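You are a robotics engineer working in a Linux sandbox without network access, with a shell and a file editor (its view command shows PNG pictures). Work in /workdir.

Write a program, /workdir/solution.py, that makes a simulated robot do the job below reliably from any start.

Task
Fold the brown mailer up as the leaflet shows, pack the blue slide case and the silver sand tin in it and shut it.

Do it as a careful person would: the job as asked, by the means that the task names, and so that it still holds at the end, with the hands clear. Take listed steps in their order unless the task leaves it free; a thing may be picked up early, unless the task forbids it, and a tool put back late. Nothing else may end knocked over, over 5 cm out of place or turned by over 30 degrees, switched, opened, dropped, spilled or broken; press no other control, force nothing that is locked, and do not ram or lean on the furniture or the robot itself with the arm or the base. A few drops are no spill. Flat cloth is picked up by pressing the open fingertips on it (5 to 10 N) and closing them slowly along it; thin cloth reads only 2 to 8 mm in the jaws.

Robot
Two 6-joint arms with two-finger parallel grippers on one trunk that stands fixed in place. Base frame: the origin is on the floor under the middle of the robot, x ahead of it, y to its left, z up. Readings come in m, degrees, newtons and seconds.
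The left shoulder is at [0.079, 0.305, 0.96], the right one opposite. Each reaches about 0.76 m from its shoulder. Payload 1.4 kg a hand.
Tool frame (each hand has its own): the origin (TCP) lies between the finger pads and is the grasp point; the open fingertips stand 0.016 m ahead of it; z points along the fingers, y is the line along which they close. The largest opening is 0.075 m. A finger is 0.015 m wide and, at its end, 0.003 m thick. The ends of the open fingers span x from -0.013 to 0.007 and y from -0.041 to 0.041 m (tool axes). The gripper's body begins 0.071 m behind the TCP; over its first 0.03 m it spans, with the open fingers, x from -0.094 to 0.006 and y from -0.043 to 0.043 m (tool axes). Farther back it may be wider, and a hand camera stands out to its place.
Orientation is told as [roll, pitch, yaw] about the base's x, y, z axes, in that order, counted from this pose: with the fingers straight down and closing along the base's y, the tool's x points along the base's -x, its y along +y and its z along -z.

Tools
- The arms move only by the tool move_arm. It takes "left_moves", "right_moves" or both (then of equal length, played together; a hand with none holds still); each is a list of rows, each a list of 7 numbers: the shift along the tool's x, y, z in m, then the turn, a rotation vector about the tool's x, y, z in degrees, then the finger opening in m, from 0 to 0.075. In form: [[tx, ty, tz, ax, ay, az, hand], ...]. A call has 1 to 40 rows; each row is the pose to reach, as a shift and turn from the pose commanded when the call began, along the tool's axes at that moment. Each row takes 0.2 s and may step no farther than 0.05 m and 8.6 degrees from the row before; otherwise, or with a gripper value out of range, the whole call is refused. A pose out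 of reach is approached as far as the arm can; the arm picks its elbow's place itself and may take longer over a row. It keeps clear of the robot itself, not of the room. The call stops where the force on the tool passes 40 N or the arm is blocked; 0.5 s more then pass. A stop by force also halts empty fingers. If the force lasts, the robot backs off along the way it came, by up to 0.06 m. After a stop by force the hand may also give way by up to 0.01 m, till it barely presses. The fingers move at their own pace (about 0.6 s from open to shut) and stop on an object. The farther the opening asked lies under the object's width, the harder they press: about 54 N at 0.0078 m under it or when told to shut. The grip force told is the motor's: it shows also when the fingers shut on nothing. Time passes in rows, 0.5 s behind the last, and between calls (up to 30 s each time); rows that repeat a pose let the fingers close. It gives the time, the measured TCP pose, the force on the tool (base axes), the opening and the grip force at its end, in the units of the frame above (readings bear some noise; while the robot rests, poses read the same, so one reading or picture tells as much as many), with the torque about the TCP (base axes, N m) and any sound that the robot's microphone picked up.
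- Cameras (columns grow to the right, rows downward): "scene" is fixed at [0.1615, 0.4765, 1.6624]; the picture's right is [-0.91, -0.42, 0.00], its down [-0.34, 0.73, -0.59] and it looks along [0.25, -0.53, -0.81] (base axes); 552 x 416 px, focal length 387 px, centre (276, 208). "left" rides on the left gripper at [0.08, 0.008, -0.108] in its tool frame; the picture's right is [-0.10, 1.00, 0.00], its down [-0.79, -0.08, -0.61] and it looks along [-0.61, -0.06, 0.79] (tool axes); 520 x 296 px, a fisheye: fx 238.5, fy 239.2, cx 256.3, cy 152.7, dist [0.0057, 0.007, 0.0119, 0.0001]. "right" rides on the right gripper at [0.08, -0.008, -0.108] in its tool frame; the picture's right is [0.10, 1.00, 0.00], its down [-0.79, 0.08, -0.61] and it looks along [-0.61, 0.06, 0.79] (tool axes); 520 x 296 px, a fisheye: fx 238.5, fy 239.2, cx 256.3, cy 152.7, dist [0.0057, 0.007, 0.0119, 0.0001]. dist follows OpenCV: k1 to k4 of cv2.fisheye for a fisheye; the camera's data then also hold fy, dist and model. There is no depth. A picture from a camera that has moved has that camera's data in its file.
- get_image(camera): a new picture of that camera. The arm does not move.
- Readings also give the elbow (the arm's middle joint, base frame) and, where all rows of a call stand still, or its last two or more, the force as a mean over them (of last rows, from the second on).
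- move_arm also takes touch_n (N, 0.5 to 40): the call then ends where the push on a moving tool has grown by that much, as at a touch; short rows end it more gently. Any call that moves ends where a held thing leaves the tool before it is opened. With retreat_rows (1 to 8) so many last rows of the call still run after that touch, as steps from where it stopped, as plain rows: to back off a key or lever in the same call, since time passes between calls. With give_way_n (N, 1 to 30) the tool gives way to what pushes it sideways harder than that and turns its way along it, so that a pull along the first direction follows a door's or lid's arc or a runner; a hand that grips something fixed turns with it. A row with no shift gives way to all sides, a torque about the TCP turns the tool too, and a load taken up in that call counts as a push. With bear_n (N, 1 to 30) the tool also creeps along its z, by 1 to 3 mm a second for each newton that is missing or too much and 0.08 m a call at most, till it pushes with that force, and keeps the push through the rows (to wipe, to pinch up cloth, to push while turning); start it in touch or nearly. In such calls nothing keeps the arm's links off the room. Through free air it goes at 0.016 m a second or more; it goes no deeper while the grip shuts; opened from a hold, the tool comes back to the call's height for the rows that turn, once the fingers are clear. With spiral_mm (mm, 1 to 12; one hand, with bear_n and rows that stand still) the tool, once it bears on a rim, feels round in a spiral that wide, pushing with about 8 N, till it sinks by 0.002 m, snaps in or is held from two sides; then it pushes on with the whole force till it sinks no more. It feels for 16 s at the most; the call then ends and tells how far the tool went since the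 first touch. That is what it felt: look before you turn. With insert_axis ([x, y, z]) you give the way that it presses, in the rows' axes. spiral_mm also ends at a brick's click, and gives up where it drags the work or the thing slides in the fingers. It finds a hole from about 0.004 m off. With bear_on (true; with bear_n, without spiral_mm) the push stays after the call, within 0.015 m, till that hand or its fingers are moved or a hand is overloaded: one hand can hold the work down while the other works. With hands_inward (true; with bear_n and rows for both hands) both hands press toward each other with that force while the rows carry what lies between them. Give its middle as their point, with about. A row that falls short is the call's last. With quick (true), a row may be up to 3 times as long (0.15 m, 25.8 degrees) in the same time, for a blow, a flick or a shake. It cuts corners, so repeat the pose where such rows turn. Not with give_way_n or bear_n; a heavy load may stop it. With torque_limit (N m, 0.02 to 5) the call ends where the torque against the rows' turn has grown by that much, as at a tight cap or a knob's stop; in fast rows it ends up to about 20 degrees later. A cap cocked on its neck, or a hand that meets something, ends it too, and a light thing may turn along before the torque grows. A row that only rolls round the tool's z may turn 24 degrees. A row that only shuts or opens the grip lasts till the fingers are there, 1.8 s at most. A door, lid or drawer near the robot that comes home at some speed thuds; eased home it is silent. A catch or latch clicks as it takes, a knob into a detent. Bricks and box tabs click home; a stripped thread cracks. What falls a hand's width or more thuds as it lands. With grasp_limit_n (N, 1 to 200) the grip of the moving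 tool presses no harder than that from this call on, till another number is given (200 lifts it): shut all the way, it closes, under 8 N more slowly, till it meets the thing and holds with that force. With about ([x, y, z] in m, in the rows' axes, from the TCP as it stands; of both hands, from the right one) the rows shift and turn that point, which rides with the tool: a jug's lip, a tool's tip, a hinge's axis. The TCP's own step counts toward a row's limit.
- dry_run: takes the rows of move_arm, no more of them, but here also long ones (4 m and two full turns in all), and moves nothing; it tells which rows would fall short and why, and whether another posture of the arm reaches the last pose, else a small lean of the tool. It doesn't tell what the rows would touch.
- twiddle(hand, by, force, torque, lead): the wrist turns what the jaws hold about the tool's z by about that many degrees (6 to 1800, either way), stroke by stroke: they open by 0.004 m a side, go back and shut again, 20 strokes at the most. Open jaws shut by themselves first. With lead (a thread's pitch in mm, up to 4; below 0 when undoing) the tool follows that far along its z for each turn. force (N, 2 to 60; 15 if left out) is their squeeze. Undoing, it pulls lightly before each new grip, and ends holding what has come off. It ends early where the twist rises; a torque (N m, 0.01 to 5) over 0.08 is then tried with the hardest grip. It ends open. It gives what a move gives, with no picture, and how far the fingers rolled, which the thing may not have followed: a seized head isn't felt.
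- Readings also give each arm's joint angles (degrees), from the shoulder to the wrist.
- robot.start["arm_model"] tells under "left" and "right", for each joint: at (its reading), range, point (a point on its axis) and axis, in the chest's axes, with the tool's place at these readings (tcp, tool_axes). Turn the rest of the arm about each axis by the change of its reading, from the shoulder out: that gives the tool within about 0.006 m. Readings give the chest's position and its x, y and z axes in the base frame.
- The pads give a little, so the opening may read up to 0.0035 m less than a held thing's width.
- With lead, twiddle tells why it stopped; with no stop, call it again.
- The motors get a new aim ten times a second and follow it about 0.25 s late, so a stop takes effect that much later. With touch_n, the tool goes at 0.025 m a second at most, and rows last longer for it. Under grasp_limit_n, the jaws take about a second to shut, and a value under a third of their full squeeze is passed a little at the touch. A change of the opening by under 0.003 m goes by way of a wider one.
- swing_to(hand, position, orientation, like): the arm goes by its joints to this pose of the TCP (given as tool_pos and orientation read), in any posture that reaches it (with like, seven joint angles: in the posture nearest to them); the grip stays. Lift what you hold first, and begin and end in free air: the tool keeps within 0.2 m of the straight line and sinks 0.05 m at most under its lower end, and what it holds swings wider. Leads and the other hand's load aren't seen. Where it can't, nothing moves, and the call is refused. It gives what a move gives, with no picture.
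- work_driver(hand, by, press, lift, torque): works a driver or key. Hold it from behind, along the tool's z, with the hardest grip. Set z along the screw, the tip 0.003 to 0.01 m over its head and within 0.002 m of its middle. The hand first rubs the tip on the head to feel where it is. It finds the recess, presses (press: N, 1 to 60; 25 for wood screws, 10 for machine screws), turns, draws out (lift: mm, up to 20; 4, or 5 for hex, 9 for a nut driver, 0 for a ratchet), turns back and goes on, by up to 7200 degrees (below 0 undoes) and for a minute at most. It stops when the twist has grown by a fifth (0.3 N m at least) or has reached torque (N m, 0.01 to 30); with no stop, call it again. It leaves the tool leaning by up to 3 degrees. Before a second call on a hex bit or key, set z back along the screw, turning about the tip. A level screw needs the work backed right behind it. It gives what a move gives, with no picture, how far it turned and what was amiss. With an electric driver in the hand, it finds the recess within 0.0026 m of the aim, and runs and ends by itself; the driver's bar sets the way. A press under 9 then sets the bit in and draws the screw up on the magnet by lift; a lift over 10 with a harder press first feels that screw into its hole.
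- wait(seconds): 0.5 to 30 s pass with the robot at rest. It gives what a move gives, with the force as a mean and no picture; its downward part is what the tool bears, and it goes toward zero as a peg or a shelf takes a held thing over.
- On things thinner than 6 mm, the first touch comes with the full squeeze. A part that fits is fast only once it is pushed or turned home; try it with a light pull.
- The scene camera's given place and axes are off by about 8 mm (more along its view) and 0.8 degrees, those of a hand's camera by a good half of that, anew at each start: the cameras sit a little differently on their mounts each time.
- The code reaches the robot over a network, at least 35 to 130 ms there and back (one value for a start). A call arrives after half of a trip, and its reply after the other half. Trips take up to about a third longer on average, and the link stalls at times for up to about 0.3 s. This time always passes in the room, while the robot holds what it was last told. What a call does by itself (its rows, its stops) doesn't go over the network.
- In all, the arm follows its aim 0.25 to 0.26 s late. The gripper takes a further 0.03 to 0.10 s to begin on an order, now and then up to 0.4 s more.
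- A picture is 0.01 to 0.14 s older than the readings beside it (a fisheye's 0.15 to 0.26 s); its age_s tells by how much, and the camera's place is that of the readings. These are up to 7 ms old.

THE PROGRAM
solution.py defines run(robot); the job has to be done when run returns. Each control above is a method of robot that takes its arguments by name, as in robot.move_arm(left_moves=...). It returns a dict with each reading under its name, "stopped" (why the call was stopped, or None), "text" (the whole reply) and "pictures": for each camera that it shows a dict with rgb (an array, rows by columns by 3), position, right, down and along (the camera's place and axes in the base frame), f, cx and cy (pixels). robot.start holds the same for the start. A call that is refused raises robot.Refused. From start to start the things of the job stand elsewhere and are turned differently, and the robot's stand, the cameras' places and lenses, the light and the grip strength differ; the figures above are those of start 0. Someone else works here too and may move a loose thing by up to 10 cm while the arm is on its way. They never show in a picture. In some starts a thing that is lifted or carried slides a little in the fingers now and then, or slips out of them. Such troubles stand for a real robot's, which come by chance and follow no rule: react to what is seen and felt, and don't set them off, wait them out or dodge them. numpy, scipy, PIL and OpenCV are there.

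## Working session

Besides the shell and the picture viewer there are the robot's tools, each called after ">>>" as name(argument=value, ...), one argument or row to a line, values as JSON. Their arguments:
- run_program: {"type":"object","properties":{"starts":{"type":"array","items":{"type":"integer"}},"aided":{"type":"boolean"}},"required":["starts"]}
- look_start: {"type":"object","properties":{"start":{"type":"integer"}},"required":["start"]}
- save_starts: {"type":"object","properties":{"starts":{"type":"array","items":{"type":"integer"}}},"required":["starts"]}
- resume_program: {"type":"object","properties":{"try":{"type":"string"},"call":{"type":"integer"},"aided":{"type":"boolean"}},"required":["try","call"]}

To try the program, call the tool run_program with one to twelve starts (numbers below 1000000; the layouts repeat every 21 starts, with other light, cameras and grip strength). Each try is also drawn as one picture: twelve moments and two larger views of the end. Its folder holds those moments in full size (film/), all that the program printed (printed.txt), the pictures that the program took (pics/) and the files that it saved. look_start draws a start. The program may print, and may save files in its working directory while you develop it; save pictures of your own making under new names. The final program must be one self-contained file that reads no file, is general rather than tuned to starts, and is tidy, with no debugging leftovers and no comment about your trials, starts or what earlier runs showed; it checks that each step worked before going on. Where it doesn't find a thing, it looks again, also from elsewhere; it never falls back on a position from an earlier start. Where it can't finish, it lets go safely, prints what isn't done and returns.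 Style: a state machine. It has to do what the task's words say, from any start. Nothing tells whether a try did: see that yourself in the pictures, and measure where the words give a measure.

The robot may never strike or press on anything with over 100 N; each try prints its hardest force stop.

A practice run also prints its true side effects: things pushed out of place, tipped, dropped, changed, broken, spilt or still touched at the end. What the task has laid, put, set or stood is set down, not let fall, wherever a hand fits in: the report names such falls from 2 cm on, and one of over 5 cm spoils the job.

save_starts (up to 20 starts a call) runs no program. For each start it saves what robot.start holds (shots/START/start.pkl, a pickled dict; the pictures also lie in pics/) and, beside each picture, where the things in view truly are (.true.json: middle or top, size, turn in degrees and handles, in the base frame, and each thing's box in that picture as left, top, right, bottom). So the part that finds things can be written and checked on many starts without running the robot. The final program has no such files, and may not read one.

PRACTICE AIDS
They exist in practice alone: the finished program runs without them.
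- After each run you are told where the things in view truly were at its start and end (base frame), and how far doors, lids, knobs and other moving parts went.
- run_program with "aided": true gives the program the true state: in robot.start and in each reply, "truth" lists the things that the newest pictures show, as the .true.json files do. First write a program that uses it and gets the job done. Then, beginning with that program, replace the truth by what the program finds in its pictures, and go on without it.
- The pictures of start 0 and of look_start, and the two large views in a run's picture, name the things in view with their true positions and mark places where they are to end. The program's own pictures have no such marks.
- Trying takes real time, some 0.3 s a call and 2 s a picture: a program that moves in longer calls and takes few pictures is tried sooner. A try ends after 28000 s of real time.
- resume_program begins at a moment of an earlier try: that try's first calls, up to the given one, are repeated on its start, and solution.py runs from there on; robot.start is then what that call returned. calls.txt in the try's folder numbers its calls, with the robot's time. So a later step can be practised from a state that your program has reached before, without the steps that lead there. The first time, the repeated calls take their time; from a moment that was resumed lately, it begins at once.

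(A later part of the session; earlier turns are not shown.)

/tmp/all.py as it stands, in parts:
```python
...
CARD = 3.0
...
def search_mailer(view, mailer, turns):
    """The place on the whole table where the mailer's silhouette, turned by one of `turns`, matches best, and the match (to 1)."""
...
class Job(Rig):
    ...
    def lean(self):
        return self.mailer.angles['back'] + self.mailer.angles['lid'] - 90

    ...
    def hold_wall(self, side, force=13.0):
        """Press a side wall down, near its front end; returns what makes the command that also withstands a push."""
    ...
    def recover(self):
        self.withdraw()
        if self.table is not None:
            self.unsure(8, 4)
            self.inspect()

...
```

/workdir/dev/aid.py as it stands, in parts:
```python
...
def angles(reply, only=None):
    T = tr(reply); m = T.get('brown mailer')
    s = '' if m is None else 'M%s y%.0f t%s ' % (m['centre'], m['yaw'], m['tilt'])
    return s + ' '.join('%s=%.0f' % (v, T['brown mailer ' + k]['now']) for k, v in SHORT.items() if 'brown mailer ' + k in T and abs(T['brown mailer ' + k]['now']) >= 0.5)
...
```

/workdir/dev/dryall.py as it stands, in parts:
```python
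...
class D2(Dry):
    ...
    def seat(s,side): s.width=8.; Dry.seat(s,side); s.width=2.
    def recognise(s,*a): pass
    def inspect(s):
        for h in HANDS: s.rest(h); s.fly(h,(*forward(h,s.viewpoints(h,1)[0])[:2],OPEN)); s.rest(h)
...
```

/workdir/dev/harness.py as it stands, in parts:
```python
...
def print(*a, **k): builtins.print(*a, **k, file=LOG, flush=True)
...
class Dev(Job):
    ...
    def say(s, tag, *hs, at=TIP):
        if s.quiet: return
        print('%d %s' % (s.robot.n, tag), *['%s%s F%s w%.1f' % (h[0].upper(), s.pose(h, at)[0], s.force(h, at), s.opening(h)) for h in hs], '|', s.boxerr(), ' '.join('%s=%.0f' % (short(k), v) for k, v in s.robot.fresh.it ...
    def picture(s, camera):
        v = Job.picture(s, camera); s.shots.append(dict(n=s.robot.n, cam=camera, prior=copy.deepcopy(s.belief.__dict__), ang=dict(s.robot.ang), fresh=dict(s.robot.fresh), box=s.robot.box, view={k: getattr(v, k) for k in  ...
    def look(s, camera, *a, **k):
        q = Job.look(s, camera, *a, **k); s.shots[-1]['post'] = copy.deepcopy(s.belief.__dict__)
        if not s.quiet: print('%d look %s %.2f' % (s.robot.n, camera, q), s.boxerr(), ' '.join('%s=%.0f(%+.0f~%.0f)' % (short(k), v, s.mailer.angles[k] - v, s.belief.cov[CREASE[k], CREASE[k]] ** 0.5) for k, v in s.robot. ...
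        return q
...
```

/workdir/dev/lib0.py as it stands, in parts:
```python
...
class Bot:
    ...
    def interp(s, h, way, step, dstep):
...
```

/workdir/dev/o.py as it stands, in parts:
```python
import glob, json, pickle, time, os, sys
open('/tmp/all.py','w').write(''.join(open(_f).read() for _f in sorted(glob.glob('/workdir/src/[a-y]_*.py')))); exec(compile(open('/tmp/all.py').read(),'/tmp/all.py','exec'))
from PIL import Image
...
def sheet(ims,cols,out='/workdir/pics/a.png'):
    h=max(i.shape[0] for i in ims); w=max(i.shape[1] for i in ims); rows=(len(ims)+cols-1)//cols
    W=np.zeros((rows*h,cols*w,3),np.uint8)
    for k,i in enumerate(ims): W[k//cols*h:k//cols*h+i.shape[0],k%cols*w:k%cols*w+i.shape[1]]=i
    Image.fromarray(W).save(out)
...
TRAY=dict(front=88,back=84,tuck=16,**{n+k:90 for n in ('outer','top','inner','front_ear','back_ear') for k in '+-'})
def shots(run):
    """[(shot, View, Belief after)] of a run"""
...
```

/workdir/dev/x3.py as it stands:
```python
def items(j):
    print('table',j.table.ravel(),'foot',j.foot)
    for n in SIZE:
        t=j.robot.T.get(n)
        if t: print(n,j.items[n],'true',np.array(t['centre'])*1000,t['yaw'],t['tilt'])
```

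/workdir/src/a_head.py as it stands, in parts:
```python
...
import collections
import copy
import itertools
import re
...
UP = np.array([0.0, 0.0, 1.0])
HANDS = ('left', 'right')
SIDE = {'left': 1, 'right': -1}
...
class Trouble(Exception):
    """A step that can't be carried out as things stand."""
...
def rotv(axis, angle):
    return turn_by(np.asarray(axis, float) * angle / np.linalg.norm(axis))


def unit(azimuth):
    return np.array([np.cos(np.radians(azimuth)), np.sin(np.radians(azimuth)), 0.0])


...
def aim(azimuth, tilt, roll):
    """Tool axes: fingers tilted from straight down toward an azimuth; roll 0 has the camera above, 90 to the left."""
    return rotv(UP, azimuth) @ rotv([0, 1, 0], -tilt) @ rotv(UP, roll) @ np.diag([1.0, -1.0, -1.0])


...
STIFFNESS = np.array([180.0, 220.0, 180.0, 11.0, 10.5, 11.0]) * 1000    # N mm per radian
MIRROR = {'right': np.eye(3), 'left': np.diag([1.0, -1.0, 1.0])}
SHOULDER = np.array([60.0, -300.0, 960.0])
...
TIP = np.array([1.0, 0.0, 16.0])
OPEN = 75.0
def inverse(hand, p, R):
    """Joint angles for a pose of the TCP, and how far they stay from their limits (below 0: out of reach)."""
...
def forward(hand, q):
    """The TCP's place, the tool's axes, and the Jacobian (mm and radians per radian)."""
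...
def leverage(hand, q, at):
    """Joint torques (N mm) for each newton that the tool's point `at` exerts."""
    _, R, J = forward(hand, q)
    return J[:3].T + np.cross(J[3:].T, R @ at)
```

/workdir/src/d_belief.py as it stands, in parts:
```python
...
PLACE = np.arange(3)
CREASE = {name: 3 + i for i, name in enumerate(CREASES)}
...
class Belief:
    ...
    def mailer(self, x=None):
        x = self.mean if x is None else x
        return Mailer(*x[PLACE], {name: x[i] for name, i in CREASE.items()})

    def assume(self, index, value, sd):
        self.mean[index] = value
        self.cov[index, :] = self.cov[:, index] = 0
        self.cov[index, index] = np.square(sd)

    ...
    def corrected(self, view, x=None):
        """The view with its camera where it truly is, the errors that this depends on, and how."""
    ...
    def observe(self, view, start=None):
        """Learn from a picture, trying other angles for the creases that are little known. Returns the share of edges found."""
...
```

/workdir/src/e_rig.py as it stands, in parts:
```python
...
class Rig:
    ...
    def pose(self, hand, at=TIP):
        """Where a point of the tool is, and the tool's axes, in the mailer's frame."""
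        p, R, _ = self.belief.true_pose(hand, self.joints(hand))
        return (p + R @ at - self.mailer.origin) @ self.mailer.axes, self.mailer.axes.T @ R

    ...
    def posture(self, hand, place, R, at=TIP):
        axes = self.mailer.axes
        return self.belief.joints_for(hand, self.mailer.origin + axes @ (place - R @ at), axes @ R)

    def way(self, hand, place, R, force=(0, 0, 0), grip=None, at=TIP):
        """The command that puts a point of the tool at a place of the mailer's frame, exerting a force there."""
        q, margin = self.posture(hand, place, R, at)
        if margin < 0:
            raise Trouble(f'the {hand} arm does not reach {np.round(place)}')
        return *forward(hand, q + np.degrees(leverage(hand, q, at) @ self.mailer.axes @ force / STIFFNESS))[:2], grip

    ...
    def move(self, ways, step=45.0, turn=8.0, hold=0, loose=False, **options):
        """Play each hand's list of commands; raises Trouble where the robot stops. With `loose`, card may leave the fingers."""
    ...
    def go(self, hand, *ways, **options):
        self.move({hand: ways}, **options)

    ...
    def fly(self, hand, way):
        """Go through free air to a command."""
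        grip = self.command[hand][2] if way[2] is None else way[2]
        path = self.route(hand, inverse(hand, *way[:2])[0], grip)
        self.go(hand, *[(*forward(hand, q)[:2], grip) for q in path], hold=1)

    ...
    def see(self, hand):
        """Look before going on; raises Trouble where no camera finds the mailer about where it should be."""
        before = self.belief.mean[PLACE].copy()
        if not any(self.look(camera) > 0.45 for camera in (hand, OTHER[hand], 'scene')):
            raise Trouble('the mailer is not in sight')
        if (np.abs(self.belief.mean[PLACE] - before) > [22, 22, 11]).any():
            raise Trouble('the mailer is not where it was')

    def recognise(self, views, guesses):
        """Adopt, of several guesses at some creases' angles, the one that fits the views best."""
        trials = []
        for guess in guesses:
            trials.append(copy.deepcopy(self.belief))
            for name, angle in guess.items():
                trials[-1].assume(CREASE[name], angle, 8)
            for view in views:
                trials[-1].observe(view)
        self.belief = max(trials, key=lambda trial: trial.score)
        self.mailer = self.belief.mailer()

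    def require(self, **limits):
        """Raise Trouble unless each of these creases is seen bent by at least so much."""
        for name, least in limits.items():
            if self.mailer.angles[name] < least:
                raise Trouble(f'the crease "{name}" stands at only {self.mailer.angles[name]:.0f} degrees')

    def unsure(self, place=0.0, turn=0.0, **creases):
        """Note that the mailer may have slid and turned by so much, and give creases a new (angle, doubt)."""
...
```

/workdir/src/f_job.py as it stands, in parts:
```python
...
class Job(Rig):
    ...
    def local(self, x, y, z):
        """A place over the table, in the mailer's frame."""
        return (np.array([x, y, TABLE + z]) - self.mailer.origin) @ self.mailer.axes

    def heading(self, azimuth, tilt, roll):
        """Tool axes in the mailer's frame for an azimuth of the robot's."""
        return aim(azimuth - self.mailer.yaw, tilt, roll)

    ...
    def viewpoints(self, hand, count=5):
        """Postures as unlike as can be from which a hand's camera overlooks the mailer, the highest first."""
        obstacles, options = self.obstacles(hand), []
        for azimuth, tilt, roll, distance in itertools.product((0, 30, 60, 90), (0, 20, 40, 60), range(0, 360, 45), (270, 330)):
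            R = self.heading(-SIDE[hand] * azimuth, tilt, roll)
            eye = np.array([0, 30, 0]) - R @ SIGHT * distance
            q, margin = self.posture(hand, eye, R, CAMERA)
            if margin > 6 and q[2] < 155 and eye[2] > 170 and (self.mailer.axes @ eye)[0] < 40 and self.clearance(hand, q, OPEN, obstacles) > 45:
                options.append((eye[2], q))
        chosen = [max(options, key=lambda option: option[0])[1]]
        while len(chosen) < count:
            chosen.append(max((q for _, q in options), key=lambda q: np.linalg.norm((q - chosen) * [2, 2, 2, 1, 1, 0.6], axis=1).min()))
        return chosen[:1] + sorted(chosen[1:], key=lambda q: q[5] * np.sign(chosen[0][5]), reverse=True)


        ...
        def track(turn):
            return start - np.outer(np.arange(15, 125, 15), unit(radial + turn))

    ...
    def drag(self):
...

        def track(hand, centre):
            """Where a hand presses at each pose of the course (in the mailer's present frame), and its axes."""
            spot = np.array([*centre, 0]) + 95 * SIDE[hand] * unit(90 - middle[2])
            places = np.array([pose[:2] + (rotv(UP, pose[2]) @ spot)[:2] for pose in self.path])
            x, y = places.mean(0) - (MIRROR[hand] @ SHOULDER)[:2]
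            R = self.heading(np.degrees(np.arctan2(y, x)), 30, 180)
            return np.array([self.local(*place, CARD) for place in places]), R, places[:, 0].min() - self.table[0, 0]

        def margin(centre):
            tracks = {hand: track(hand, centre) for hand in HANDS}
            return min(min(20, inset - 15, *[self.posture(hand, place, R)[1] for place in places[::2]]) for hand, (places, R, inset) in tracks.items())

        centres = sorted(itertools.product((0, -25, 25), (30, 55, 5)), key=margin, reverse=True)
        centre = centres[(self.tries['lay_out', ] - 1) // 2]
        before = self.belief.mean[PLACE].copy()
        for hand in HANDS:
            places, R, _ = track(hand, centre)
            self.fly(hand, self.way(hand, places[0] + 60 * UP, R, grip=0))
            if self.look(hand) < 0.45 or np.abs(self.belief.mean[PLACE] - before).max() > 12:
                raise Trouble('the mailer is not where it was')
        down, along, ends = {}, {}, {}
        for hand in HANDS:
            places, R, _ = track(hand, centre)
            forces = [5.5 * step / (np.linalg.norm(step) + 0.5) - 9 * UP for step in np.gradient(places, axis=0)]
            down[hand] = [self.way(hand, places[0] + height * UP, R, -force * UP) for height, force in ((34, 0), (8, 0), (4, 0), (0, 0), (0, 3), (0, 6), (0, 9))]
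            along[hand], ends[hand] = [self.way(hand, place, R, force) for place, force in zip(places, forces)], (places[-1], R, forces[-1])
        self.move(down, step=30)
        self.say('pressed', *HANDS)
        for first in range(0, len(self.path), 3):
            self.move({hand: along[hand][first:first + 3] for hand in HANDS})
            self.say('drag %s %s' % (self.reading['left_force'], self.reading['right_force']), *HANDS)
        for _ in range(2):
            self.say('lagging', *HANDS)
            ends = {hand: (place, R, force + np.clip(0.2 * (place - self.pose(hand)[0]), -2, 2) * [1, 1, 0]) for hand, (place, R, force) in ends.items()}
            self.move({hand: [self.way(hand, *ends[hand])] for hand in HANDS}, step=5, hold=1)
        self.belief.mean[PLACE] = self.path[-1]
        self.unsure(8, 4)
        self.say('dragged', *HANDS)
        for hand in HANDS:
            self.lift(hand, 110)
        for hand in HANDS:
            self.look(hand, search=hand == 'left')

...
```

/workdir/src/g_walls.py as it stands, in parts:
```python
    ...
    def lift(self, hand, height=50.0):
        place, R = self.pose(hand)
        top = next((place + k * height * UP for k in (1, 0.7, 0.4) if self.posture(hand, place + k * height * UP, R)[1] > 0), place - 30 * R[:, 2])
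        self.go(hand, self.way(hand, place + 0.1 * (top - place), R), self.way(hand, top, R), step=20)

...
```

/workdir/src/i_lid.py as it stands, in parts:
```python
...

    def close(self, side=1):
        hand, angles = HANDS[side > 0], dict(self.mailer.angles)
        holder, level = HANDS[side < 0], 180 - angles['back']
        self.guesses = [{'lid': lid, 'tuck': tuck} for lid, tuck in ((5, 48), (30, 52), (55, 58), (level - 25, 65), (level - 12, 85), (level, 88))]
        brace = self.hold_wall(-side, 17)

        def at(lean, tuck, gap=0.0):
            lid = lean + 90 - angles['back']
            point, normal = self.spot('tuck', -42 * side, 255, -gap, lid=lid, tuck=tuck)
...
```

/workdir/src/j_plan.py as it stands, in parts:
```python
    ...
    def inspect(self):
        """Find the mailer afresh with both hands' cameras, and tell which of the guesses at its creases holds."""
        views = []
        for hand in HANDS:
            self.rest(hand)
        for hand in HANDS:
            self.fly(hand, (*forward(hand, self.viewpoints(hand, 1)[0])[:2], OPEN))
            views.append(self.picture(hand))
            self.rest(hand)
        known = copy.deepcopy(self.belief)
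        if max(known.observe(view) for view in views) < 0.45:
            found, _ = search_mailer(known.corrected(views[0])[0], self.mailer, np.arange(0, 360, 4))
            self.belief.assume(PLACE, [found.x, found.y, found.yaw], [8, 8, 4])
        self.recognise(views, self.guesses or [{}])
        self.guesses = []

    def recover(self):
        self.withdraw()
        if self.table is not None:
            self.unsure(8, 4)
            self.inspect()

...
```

```bash
cd /workdir; cat > /tmp/t.py <<'E'
exec(open('/workdir/dev/o.py').read())
np.set_printoptions(precision=2)
for r in (300,380,460,520):
  out=[]
  for tilt in (-10,0,10,20,30):
    R=aim(0,tilt,180); q,m=inverse('right',np.array([60+r,-300,743.])-R@TIP,R); L=leverage('right',q,TIP); C=L.T@(L/STIFFNESS[:,None])
    out.append('%d: m%d g%.2f kz%.1f'%(tilt,m,C[2,0]/C[2,2],1/C[2,2]))
  print(r,*out,sep=' | ')
E
python3 /tmp/t.py; grep -A28 'CHECKPOINT 318close' runs/058_start12/log.txt | grep -v SOUND | sed 's/ w0.0//g; s/| box err/|/; s/  */ /g' | cut -c1-150 | head -14;  for s in 1 7; do grep -A9 'CHECKPOINT 3..close' runs/058_start$s/log.txt | grep -v SOUND | sed 's/ w0.0//g; s/| box err/|/; s/  */ /g' | cut -c1-150 | head -8 | tail -7; done; ls runs/058_start12/pics | awk '$0>"318" && $0<"334"' | grep png | tr '\n' ' '
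```

```text
300 | -10: m42 g-1.30 kz0.9 | 0: m57 g-0.71 kz1.6 | 10: m47 g1.37 kz2.0 | 20: m36 g2.46 kz1.4 | 30: m25 g2.13 kz0.8
380 | -10: m28 g-0.96 kz0.7 | 0: m45 g-0.36 kz1.1 | 10: m61 g1.02 kz1.3 | 20: m57 g1.87 kz1.0 | 30: m44 g1.81 kz0.6
460 | -10: m-13 g-0.79 kz0.6 | 0: m27 g-0.20 kz0.8 | 10: m48 g0.78 kz0.9 | 20: m66 g1.45 kz0.7 | 30: m67 g1.52 kz0.5
520 | -10: m-73 g-0.79 kz0.6 | 0: m-30 g-0.22 kz0.7 | 10: m14 g0.62 kz0.7 | 20: m55 g1.20 kz0.6 | 30: m67 g1.32 kz0.4
CHECKPOINT 318close call 318 t=680 cpu=28 wall=1269
320 look left 0.63 box err 5 4 -0.7 back=84(+4~0) lid=0(-6~1) w-=95(-5~1)
323 holding L[-88.6 -24.7 62.8] F[ -0.7 -0.1 -16. ] w0.1 | 5 4 -0.7 
325 look right 0.77 box err 5 4 -0.7 back=84(+4~0) lid=0(-6~1) w-=95(-5~1)
327 close R[-40.4 -41.9 121.3] F[ 0.7 0.5 -1.2] w0.1 L[-84.5 -25.5 66.1] F[ -1.5 -1.6 -15.5] w0.1 | 5 4 -0.7 back=91 lid=33 tuck=97
329 close R[-42.7 -26.9 110.8] F[-2. 3.4 -4.2] w0.1 L[-83.9 -26. 65.9] F[ -2.6 -2.8 -14.9] w0.1 | 5 4 -0.7 lid=30 tuck=122
331 close R[-42.2 -38.1 72.5] F[ 0.4 -0.4 0.3] w0.1 L[-84. -26. 66.2] F[ -1.9 -2.4 -15.3] w0.1 | 5 4 -0.7 lid=12 tuck=66
333 off R[-42.2 -58. 117.3] F[ 0.2 -0.2 0.2] w0.1 | 5 4 -0.7 
334 pressed R[ 4.9 -36.5 60.1] F[-0.7 1.4 -2.4] w0.1 | 5 4 -0.7 lid=11
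CHECKPOINT 344close call 344 t=749 cpu=37 wall=1386
346 look left 0.12 box err -48 91 -6.7 lid=15(-10~8) tuck=66(-18~8) w-=94(-5~1)
347 look right 0.82 box err -3 10 -0.6 lid=15(+4~1) tuck=66(-19~2) w-=94(-5~1)
347 TROUBLE the mailer is not where it was | -3 10 -0.6 
close: the mailer is not where it was
344 look left 0.82 box err -1 5 -0.3 
349 holding L[-89. -24.8 61.2] F[ -1.6 -0.4 -15. ] | -1 5 -0.3 
351 look right 0.93 box err -1 5 -0.3 
353 close R[-39.3 -38.7 119. ] F[ 0.8 0.7 -0.5] L[-85.1 -25.9 64.3] F[ -2.1 -1.2 -14.7] | -1 5 -0.3 back=86 lid=44 tuck=93
355 close R[-42.2 -25.3 106.8] F[-1.2 2.6 -2.6] L[-84.9 -26.6 64. ] F[ -2.6 -2.7 -14.2] | -1 5 -0.3 lid=41 tuck=120
357 close R[-41.7 -33.3 72.5] F[-0.3 0.7 -1. ] L[-84.8 -26.7 64. ] F[ -2.5 -2.3 -14.3] | -1 5 -0.3 lid=20 tuck=68
359 off R[-41.5 -54.6 115.9] F[ 0.3 -0.4 0.8] | -1 5 -0.3 tuck=64
363 look left 0.78 box err -11 7 -0.2 w-=95(-4~1)
366 holding L[-88.8 -24.4 61.5] F[ -1.9 -0.2 -15.2] w0.1 | -11 7 -0.2 
368 look right 0.93 box err -11 7 -0.1 w-=95(-4~1)
370 close R[-39.2 -37.9 121.9] F[-0.8 2.4 -4.1] L[-84.4 -26. 65.4] F[ -2.1 -1.2 -15.1] w0.1 | -11 6 -0.1 back=88 lid=38 tuck=95
372 close R[-42.7 -23.5 108.8] F[-1.3 3.3 -3.9] L[-84.2 -26.7 65.3] F[ -2.6 -2.7 -14.9] w0.1 | -11 6 -0.1 lid=32 tuck=121
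374 close R[-43.8 -33.7 72.8] F[-0.4 0.9 -1.1] L[-84.5 -26.6 65.2] F[ -2.2 -2.5 -15. ] w0.1 | -11 6 -0.1 lid=15 tuck=65
376 off R[-43.6 -53.1 117.7] F[ 0.4 -0.4 0.6] | -11 6 -0.1 
326_right.png 327_left.png 329_right.png 331_left.png 
```

```bash
cd /workdir; grep -E 'close|off|pressed|holding' runs/046*/printed.txt | sed 's/ w0.0//g; s/| box err/|/; s/  */ /g' | cut -c1-150; cat > /tmp/t.py <<'E'
exec(open('/workdir/dev/o.py').read())
ims=[]
for run,ns in (('058_start12',(325,328,330)),('058_start1',(351,354,356))):
    for s,v,b in shots(run):
        if s['n'] in ns: ims.append(cv2.resize(np.clip(v.rgb*1.5,0,255).astype(np.uint8),None,fx=.9,fy=.9))
sheet(ims,3)
E
python3 /tmp/t.py
```

```text
229 holding L[-90.1 -26.3 60.8] F[ -0.1 0.6 -15.9] w0.2 | -0 -1 0.4 
233 close R[-40.2 -45.5 118.2] F[-0.6 3.7 -3.8] L[-85.7 -26.8 64.2] F[ -0.7 -0.8 -15.4] w0.2 | -0 -1 -0.5 back=91 lid=49 tuck=81
234 close R[-40.1 -35.9 100.2] F[-2.4 6.9 -4.5] L[-85.7 -27.2 64.2] F[ -1.1 -2.6 -15.4] w0.2 | -0 -1 -0.5 back=84 lid=64 tuck=107
235 close R[-41.8 -40.9 67.8] F[-0.8 3. -1.1] L[-86. -27.2 64.3] F[ -0.6 -2.4 -15.7] w0.2 | -0 -1 -0.5 lid=73 tuck=112
236 off R[-43.1 -60.6 111.8] F[ 1.5 -2.2 2.7] | -0 -1 -0.5 tuck=97
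237 pressed R[ 0.8 -31.3 63.3] F[ 0.5 -0.4 -5.3] | -0 -1 -0.5 lid=99 tuck=80
CHECKPOINT close call 241 t=522
```

View /workdir/pics/a.png

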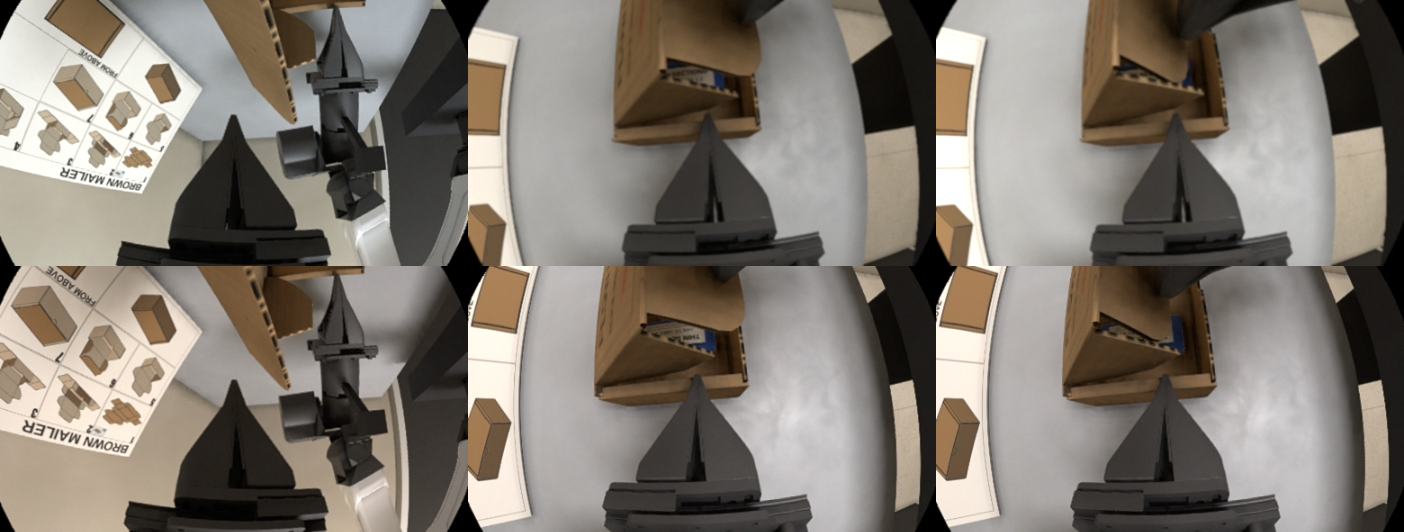

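```bash
cd /workdir
cat > dev/ed.py <<'E'
def sub(f,a,b,n=1):
    f='/workdir/src/'+f+'.py'; s=open(f).read(); assert s.count(a)>=1,(f,a); open(f,'w').write(s.replace(a,b) if n==0 else s.replace(a,b,n))
def cut(f,a,b,new):
    f='/workdir/src/'+f+'.py'; s=open(f).read(); i=s.index(a); j=s.index(b,i) if b else len(s); open(f,'w').write(s[:i]+new+s[j:])
E
python3 - <<'E'
exec(open('/workdir/dev/ed.py').read())
cut('i_lid',"    def close(self",None,'''    def tuck_clearance(self, tuck):
        """How far inside the front wall the tuck's edge passes as the lid comes down."""
        edges = np.array([self.spot('tuck', 0, 279.5, 0, lid=lid, tuck=tuck)[0] for lid in range(85, 25, -6)])
        return np.interp(65, edges[:, 2], edges[:, 1]) + 52.6

    def close(self, side=1):
        """The open fingers straddle the crease between lid and tuck, bend the tuck in behind the front wall and bring the lid down."""
        hand, holder, rest = HANDS[side > 0], HANDS[side < 0], dict(self.mailer.angles)
        x, corner, level = -40 * side, np.array([7.0, 0, 16]), 180 - rest['back']
        self.guesses = [{'lid': lid, 'tuck': tuck} for lid, tuck in ((5, 48), (20, 62), (40, 60), (level - 35, 65), (level - 14, 88), (level, 88))]
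        brace = self.hold_wall(-side, 17)

        def axes(roll):
            return rotv([1, 0, 0], roll) @ aim(90 + 90 * side, 40, 180)

        def straddle(lean, tuck, gap=0.0):
            """Place, axes, force and opening with one fingertip on the tuck and the other on the lid, or behind it."""
            lid = lean + 90 - rest['back']
            (on_lid, inward), (on_tuck, normal) = (self.spot(name, x, y, -gap, lid=lid, tuck=tuck) for name, y in (('lid', 190), ('tuck', 256)))
            roll = max(lean + tuck / 2 - 90, -25)
            back = rotv([1, 0, 0], roll) @ [0, 1, 0]
            opening = np.clip((on_lid - on_tuck) @ inward / min(back @ inward, -0.05), 25, OPEN)
            moments = [np.clip(2.6 * (angle - rest[name]), 0, 44 + 0.8 * angle) for name, angle in (('lid', lid), ('tuck', tuck))]
            push = moments[1] / 34
            force = push * normal + inward * (moments[0] - push * (34 + 104.7 * np.cos(np.radians(tuck)))) / 95
            return on_tuck + back * opening / 2, axes(roll), force * (gap == 0), opening

        def on_lid(lean, roll, opening, force):
            point, inward = self.spot('lid', x, 186, 0, lid=lean + 90 - self.mailer.angles['back'])
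            return point - rotv([1, 0, 0], roll) @ [0, opening / 2, 0], axes(roll), force * inward, opening

        def play(steps, **options):
            self.move({hand: [self.way(hand, *step, at=corner) for step in steps], holder: [brace(step[2]) for step in steps]}, loose=True, **options)

        def sweep(*stops):
            stops = [told, *stops]
            play([straddle(*stop) for a, b in zip(stops, stops[1:]) for stop in np.linspace(a, b, int(np.abs(b - a).max() / 3.5) + 2)[1:]], hold=1)
            return stops[-1]

        self.fly(hand, self.way(hand, *straddle(self.lean(), rest['tuck'], 28), at=corner))
        self.see(hand)
        told, rest = np.array([self.lean(), self.mailer.angles['tuck']]), dict(self.mailer.angles)
        self.go(hand, self.way(hand, *straddle(*told, 5), at=corner), step=10)
        told = seen = sweep(*np.maximum(told, [[20, told[1] + 8], [32, 64], [40, 82]]))
        for attempt in range(5):
            self.say('close', hand, holder, at=corner)
            self.unsure(1, 0.7, back=(87, 3), lid=(seen[0] + 3, 6), tuck=(seen[1], 7))
            self.see(holder)
            seen = np.array([self.lean(), self.mailer.angles['tuck']])
            needed = next((tuck for tuck in range(100, 118) if self.tuck_clearance(tuck) > 3.5), 118)
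            self.say('seen %s needed %d told %s' % (seen, needed, told))
            if seen[1] > needed - 3:
                break
            step = np.clip([48, needed] - seen, [-6, 0], [10, 16])
            told, seen = sweep(told + step), seen + step
        else:
            raise Trouble('the tuck does not bend in')
        told = sweep(told + [58 - seen[0], 1], told + [65 - seen[0], 0])
        self.say('in', hand, holder, at=corner)
        _, _, _, opening = straddle(*told)
        roll = told[0] + told[1] / 2 - 90
        play([on_lid(*stop) for stop in ((68, roll - 8, opening + 8, 1.5), (72, 8, 56, 1.5), (78, -4, 62, 2), (84, -12, 62, 2), (90, -16, 62, 2.5))], step=5, turn=4, hold=8)
        self.say('pressed', hand, holder, at=corner)
        self.lift(hand, 70)
        self.lift(holder, 70)
        self.unsure(1.5, 1, lid=(level, 6), tuck=(88, 4))
        self.inspect()
        self.shut = self.lean() > 84 and self.mailer.angles['tuck'] > 75
        self.say('end lean %.0f %s' % (self.lean(), {k: round(self.mailer.angles[k]) for k in ('back', 'lid', 'tuck')}))

''')
cut('j_plan',"        known = copy.deepcopy(self.belief)\n","    def recover(",'''        if self.recognise(views, self.guesses or [{}]) < 0.5:
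            found, _ = search_mailer(self.belief.corrected(views[0])[0], self.mailer, np.arange(-60, 61, 4))
            self.belief.assume(PLACE, [found.x, found.y, found.yaw], [8, 8, 4])
            if self.recognise(views, self.guesses or [{}]) < 0.5:
                raise Trouble('the mailer is not in sight')
        self.guesses = []

''')
cut('e_rig',"    def recognise(","    def require(",'''    def recognise(self, views, guesses):
        """Adopt, of several guesses at some creases' angles, the one that fits the views best; returns its share of edges found."""
        trials = []
        for guess in guesses:
            trial = copy.deepcopy(self.belief)
            for name, angle in guess.items():
                trial.assume(CREASE[name], angle, 8)
            trials.append((max([trial.observe(view) for view in views]), trial))
        share, trial = max(trials, key=lambda option: option[1].score)
        if share > 0.45:
            self.belief, self.mailer = trial, trial.mailer()
        return share

''')
sub('f_job',"        chosen = [max(options, key","""        if not options:
            raise Trouble(f'the {hand} camera does not get over the mailer')
        chosen = [max(options, key""")
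sub('j_plan',"""            self.fly(hand, (*forward(hand, self.viewpoints(hand, 1)[0])[:2], OPEN))
            views.append(self.picture(hand))
""","""            with contextlib.suppress(Trouble):
                self.fly(hand, (*forward(hand, self.viewpoints(hand, 1)[0])[:2], OPEN))
            views.append(self.picture(hand))
""")
sub('a_head',"import copy\n","import contextlib\nimport copy\n")
cut('f_job',"        def track(hand, centre):","        self.belief.mean[PLACE] = self.path[-1]\n",'''        def track(hand, centre):
            """Where a hand presses at each pose of the course (in the mailer's present frame), its axes, and how well that suits."""
            spot = np.array([*centre, 0]) + 95 * SIDE[hand] * unit(90 - middle[2])
            places = np.array([pose[:2] + (rotv(UP, pose[2]) @ spot)[:2] for pose in self.path])
            inset, (x, y) = places[:, 0].min() - self.table[0, 0] - 15, places.mean(0) - (MIRROR[hand] @ SHOULDER)[:2]
            places = np.array([self.local(*place, CARD) for place in places])
            # Upright fingers are best: tilted ones dig in when they are pushed ahead.
            for tilt in (3, 8, 14, 22):
                R = self.heading(np.degrees(np.arctan2(y, x)), tilt, 180)
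                margin = min(self.posture(hand, place, R)[1] for place in (*places[::2], places[-1]))
                if margin > 15:
                    break
            return places, R, min(15, margin, inset) - tilt / 3

        centres = sorted(itertools.product((0, -25, 25), (30, 55, 5)), key=lambda centre: -min(track(hand, centre)[2] for hand in HANDS))
        centre = centres[max(self.tries['recover', ] - 1, 0) % 3]
        before = self.belief.mean[PLACE].copy()
        for hand in HANDS:
            places, R, _ = track(hand, centre)
            self.fly(hand, self.way(hand, places[0] + 60 * UP, R, grip=0))
            if self.look(hand) < 0.45 or np.abs(self.belief.mean[PLACE] - before).max() > 12:
                raise Trouble('the mailer is not where it was')
        tracks, load = {hand: track(hand, centre)[:2] for hand in HANDS}, 7.0
        self.move({hand: [self.way(hand, places[0] + height * UP, R, -force * UP) for height, force in ((34, 0), (8, 0), (4, 0), (0, 0), (0, 3), (0, load))]
                   for hand, (places, R) in tracks.items()}, step=30)
        self.say('pressed', *HANDS)
        pulls = {hand: [4 * step / (np.linalg.norm(step) + 0.5) for step in np.gradient(places, axis=0)] for hand, (places, _) in tracks.items()}
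        extra, last = {hand: np.zeros(3) for hand in HANDS}, len(self.path) - 1
        for first in range(0, last + 3, 3):
            for hand, (places, _) in tracks.items():
                lag = places[min(first, last)] - self.pose(hand)[0]
                extra[hand] = np.clip(extra[hand] + [0.12 * lag[0], 0.12 * lag[1], -0.7 * (load + self.force(hand)[2])], [-3, -3, -4], [3, 3, 8])
            steps = np.minimum(np.arange(first + 1, first + 4), last)
            self.move({hand: [self.way(hand, places[i], R, pulls[hand][i] + extra[hand] - load * UP) for i in steps] for hand, (places, R) in tracks.items()})
            self.say('drag %s %s' % (self.reading['left_force'], self.reading['right_force']), *HANDS)
''')
E
python3 - <<'E'
s=open('/workdir/dev/dryall.py').read()
s=s.replace("    def recognise(s,*a): pass\n","    def recognise(s,*a): return 1.\n    def force(s,*a,**k): return np.array([0,0,-7.])\n")
open('/workdir/dev/dryall.py','w').write(s)
E
cat > /tmp/t.py <<'E'
import sys; sys.argv=['x','[]']; exec(open('/workdir/dev/dryall.py').read())
for P in ((400,0,-90),(420,-30,-78),(420,30,-100),(440,0,-90)):
  for seed in (1,2):
    j=D2(*P,seed,**(TRAY|{'tuck':45,'wing+':94,'wing-':94})); j.log=[]
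    try: j.close(); print(P,j.worst)
    except Trouble as e: print(P,e)
print([(t,round(j.tuck_clearance(t),1)) for t in (95,100,105,110)])
for r in ('1','7','12'):
    print(pickle.load(open(glob.glob('/workdir/runs/058_start%s/ck_3??close.pkl'%r)[0],'rb'))[1]['mean'][:3], [pickle.load(open(f,'rb'))[1]['mean'][:3] for f in sorted(glob.glob('/workdir/runs/058_start%s/ck_*_wing*.pkl'%r))])
E
python3 /tmp/t.py; python3 dev/dryall.py 'range(20)' '[1]' lay_out | grep -E 'FAIL|\| .'; ./mk close 058_start12/318close
```

```text
(400, 0, -90) the right arm does not reach [-40.  89. 206.]
(400, 0, -90) the right arm does not reach [-40.  89. 206.]
(420, -30, -78) the left arm does not reach [-112  -22   95]
(420, -30, -78) the left arm does not reach [-112  -22   95]
(420, 30, -100) the right arm does not reach [-40.  89. 206.]
(420, 30, -100) the right arm does not reach [-40.  89. 206.]
(440, 0, -90) the right arm does not reach [-40.  89. 206.]
(440, 0, -90) the right arm does not reach [-40.  89. 206.]
[(95, np.float64(-3.1)), (100, np.float64(1.6)), (105, np.float64(6.3)), (110, np.float64(11.1))]
[398.5  -0.4 267.7] [array([400.8,  -1.7, 268. ]), array([399.1,  -1.5, 267.3])]
[397.   -0.5 268.8] [array([402. ,  -0.2, 268.4]), array([400.3,  -1.3, 268.2])]
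[496.   40.  273.3] [array([404.2,  -6.8, 268.3]), array([401.4,  -6.5, 269.1])]
/workdir/runs/058_start12/ck_318close.pkl call 318
```

```bash
cd /workdir; wc -l src/*; cat mk
```

```text
  113 src/a_head.py
   58 src/b_model.py
  279 src/c_vis.py
  101 src/c_wis.py
  144 src/d_belief.py
  238 src/e_rig.py
  360 src/f_job.py
  151 src/g_walls.py
  190 src/h_ears.py
  156 src/i_lid.py
   82 src/j_plan.py
 1872 total
#!/usr/bin/env python3
"""mk 'step step ...' [checkpoint-file] [extra.py]"""
import sys, glob, base64, zlib, pickle
src = ''.join(open(f).read() for f in sorted(glob.glob('/workdir/src/[a-y]_*.py')))
src += open('/workdir/dev/harness.py').read()
ck = ''
for a in sys.argv[2:]:
    if a.endswith('.py'): src += open(a).read()
    else:
        run, name = a.split('/'); f = glob.glob('/workdir/runs/%s*/ck_%s.pkl' % (run, name))[0]
        ck = base64.b64encode(zlib.compress(open(f, 'rb').read())).decode(); print(f, 'call', pickle.load(open(f, 'rb'))[2])
steps = ', '.join(s[1:] if s[0] == '@' else repr(s) for s in sys.argv[1].split())
open('/workdir/solution.py', 'w').write(src + '\nCHECKPOINT = %r\ndef run(robot):\n    dev_run(robot, [%s])\n' % (ck, steps))
compile(open('/workdir/solution.py').read(), 's', 'exec')
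```

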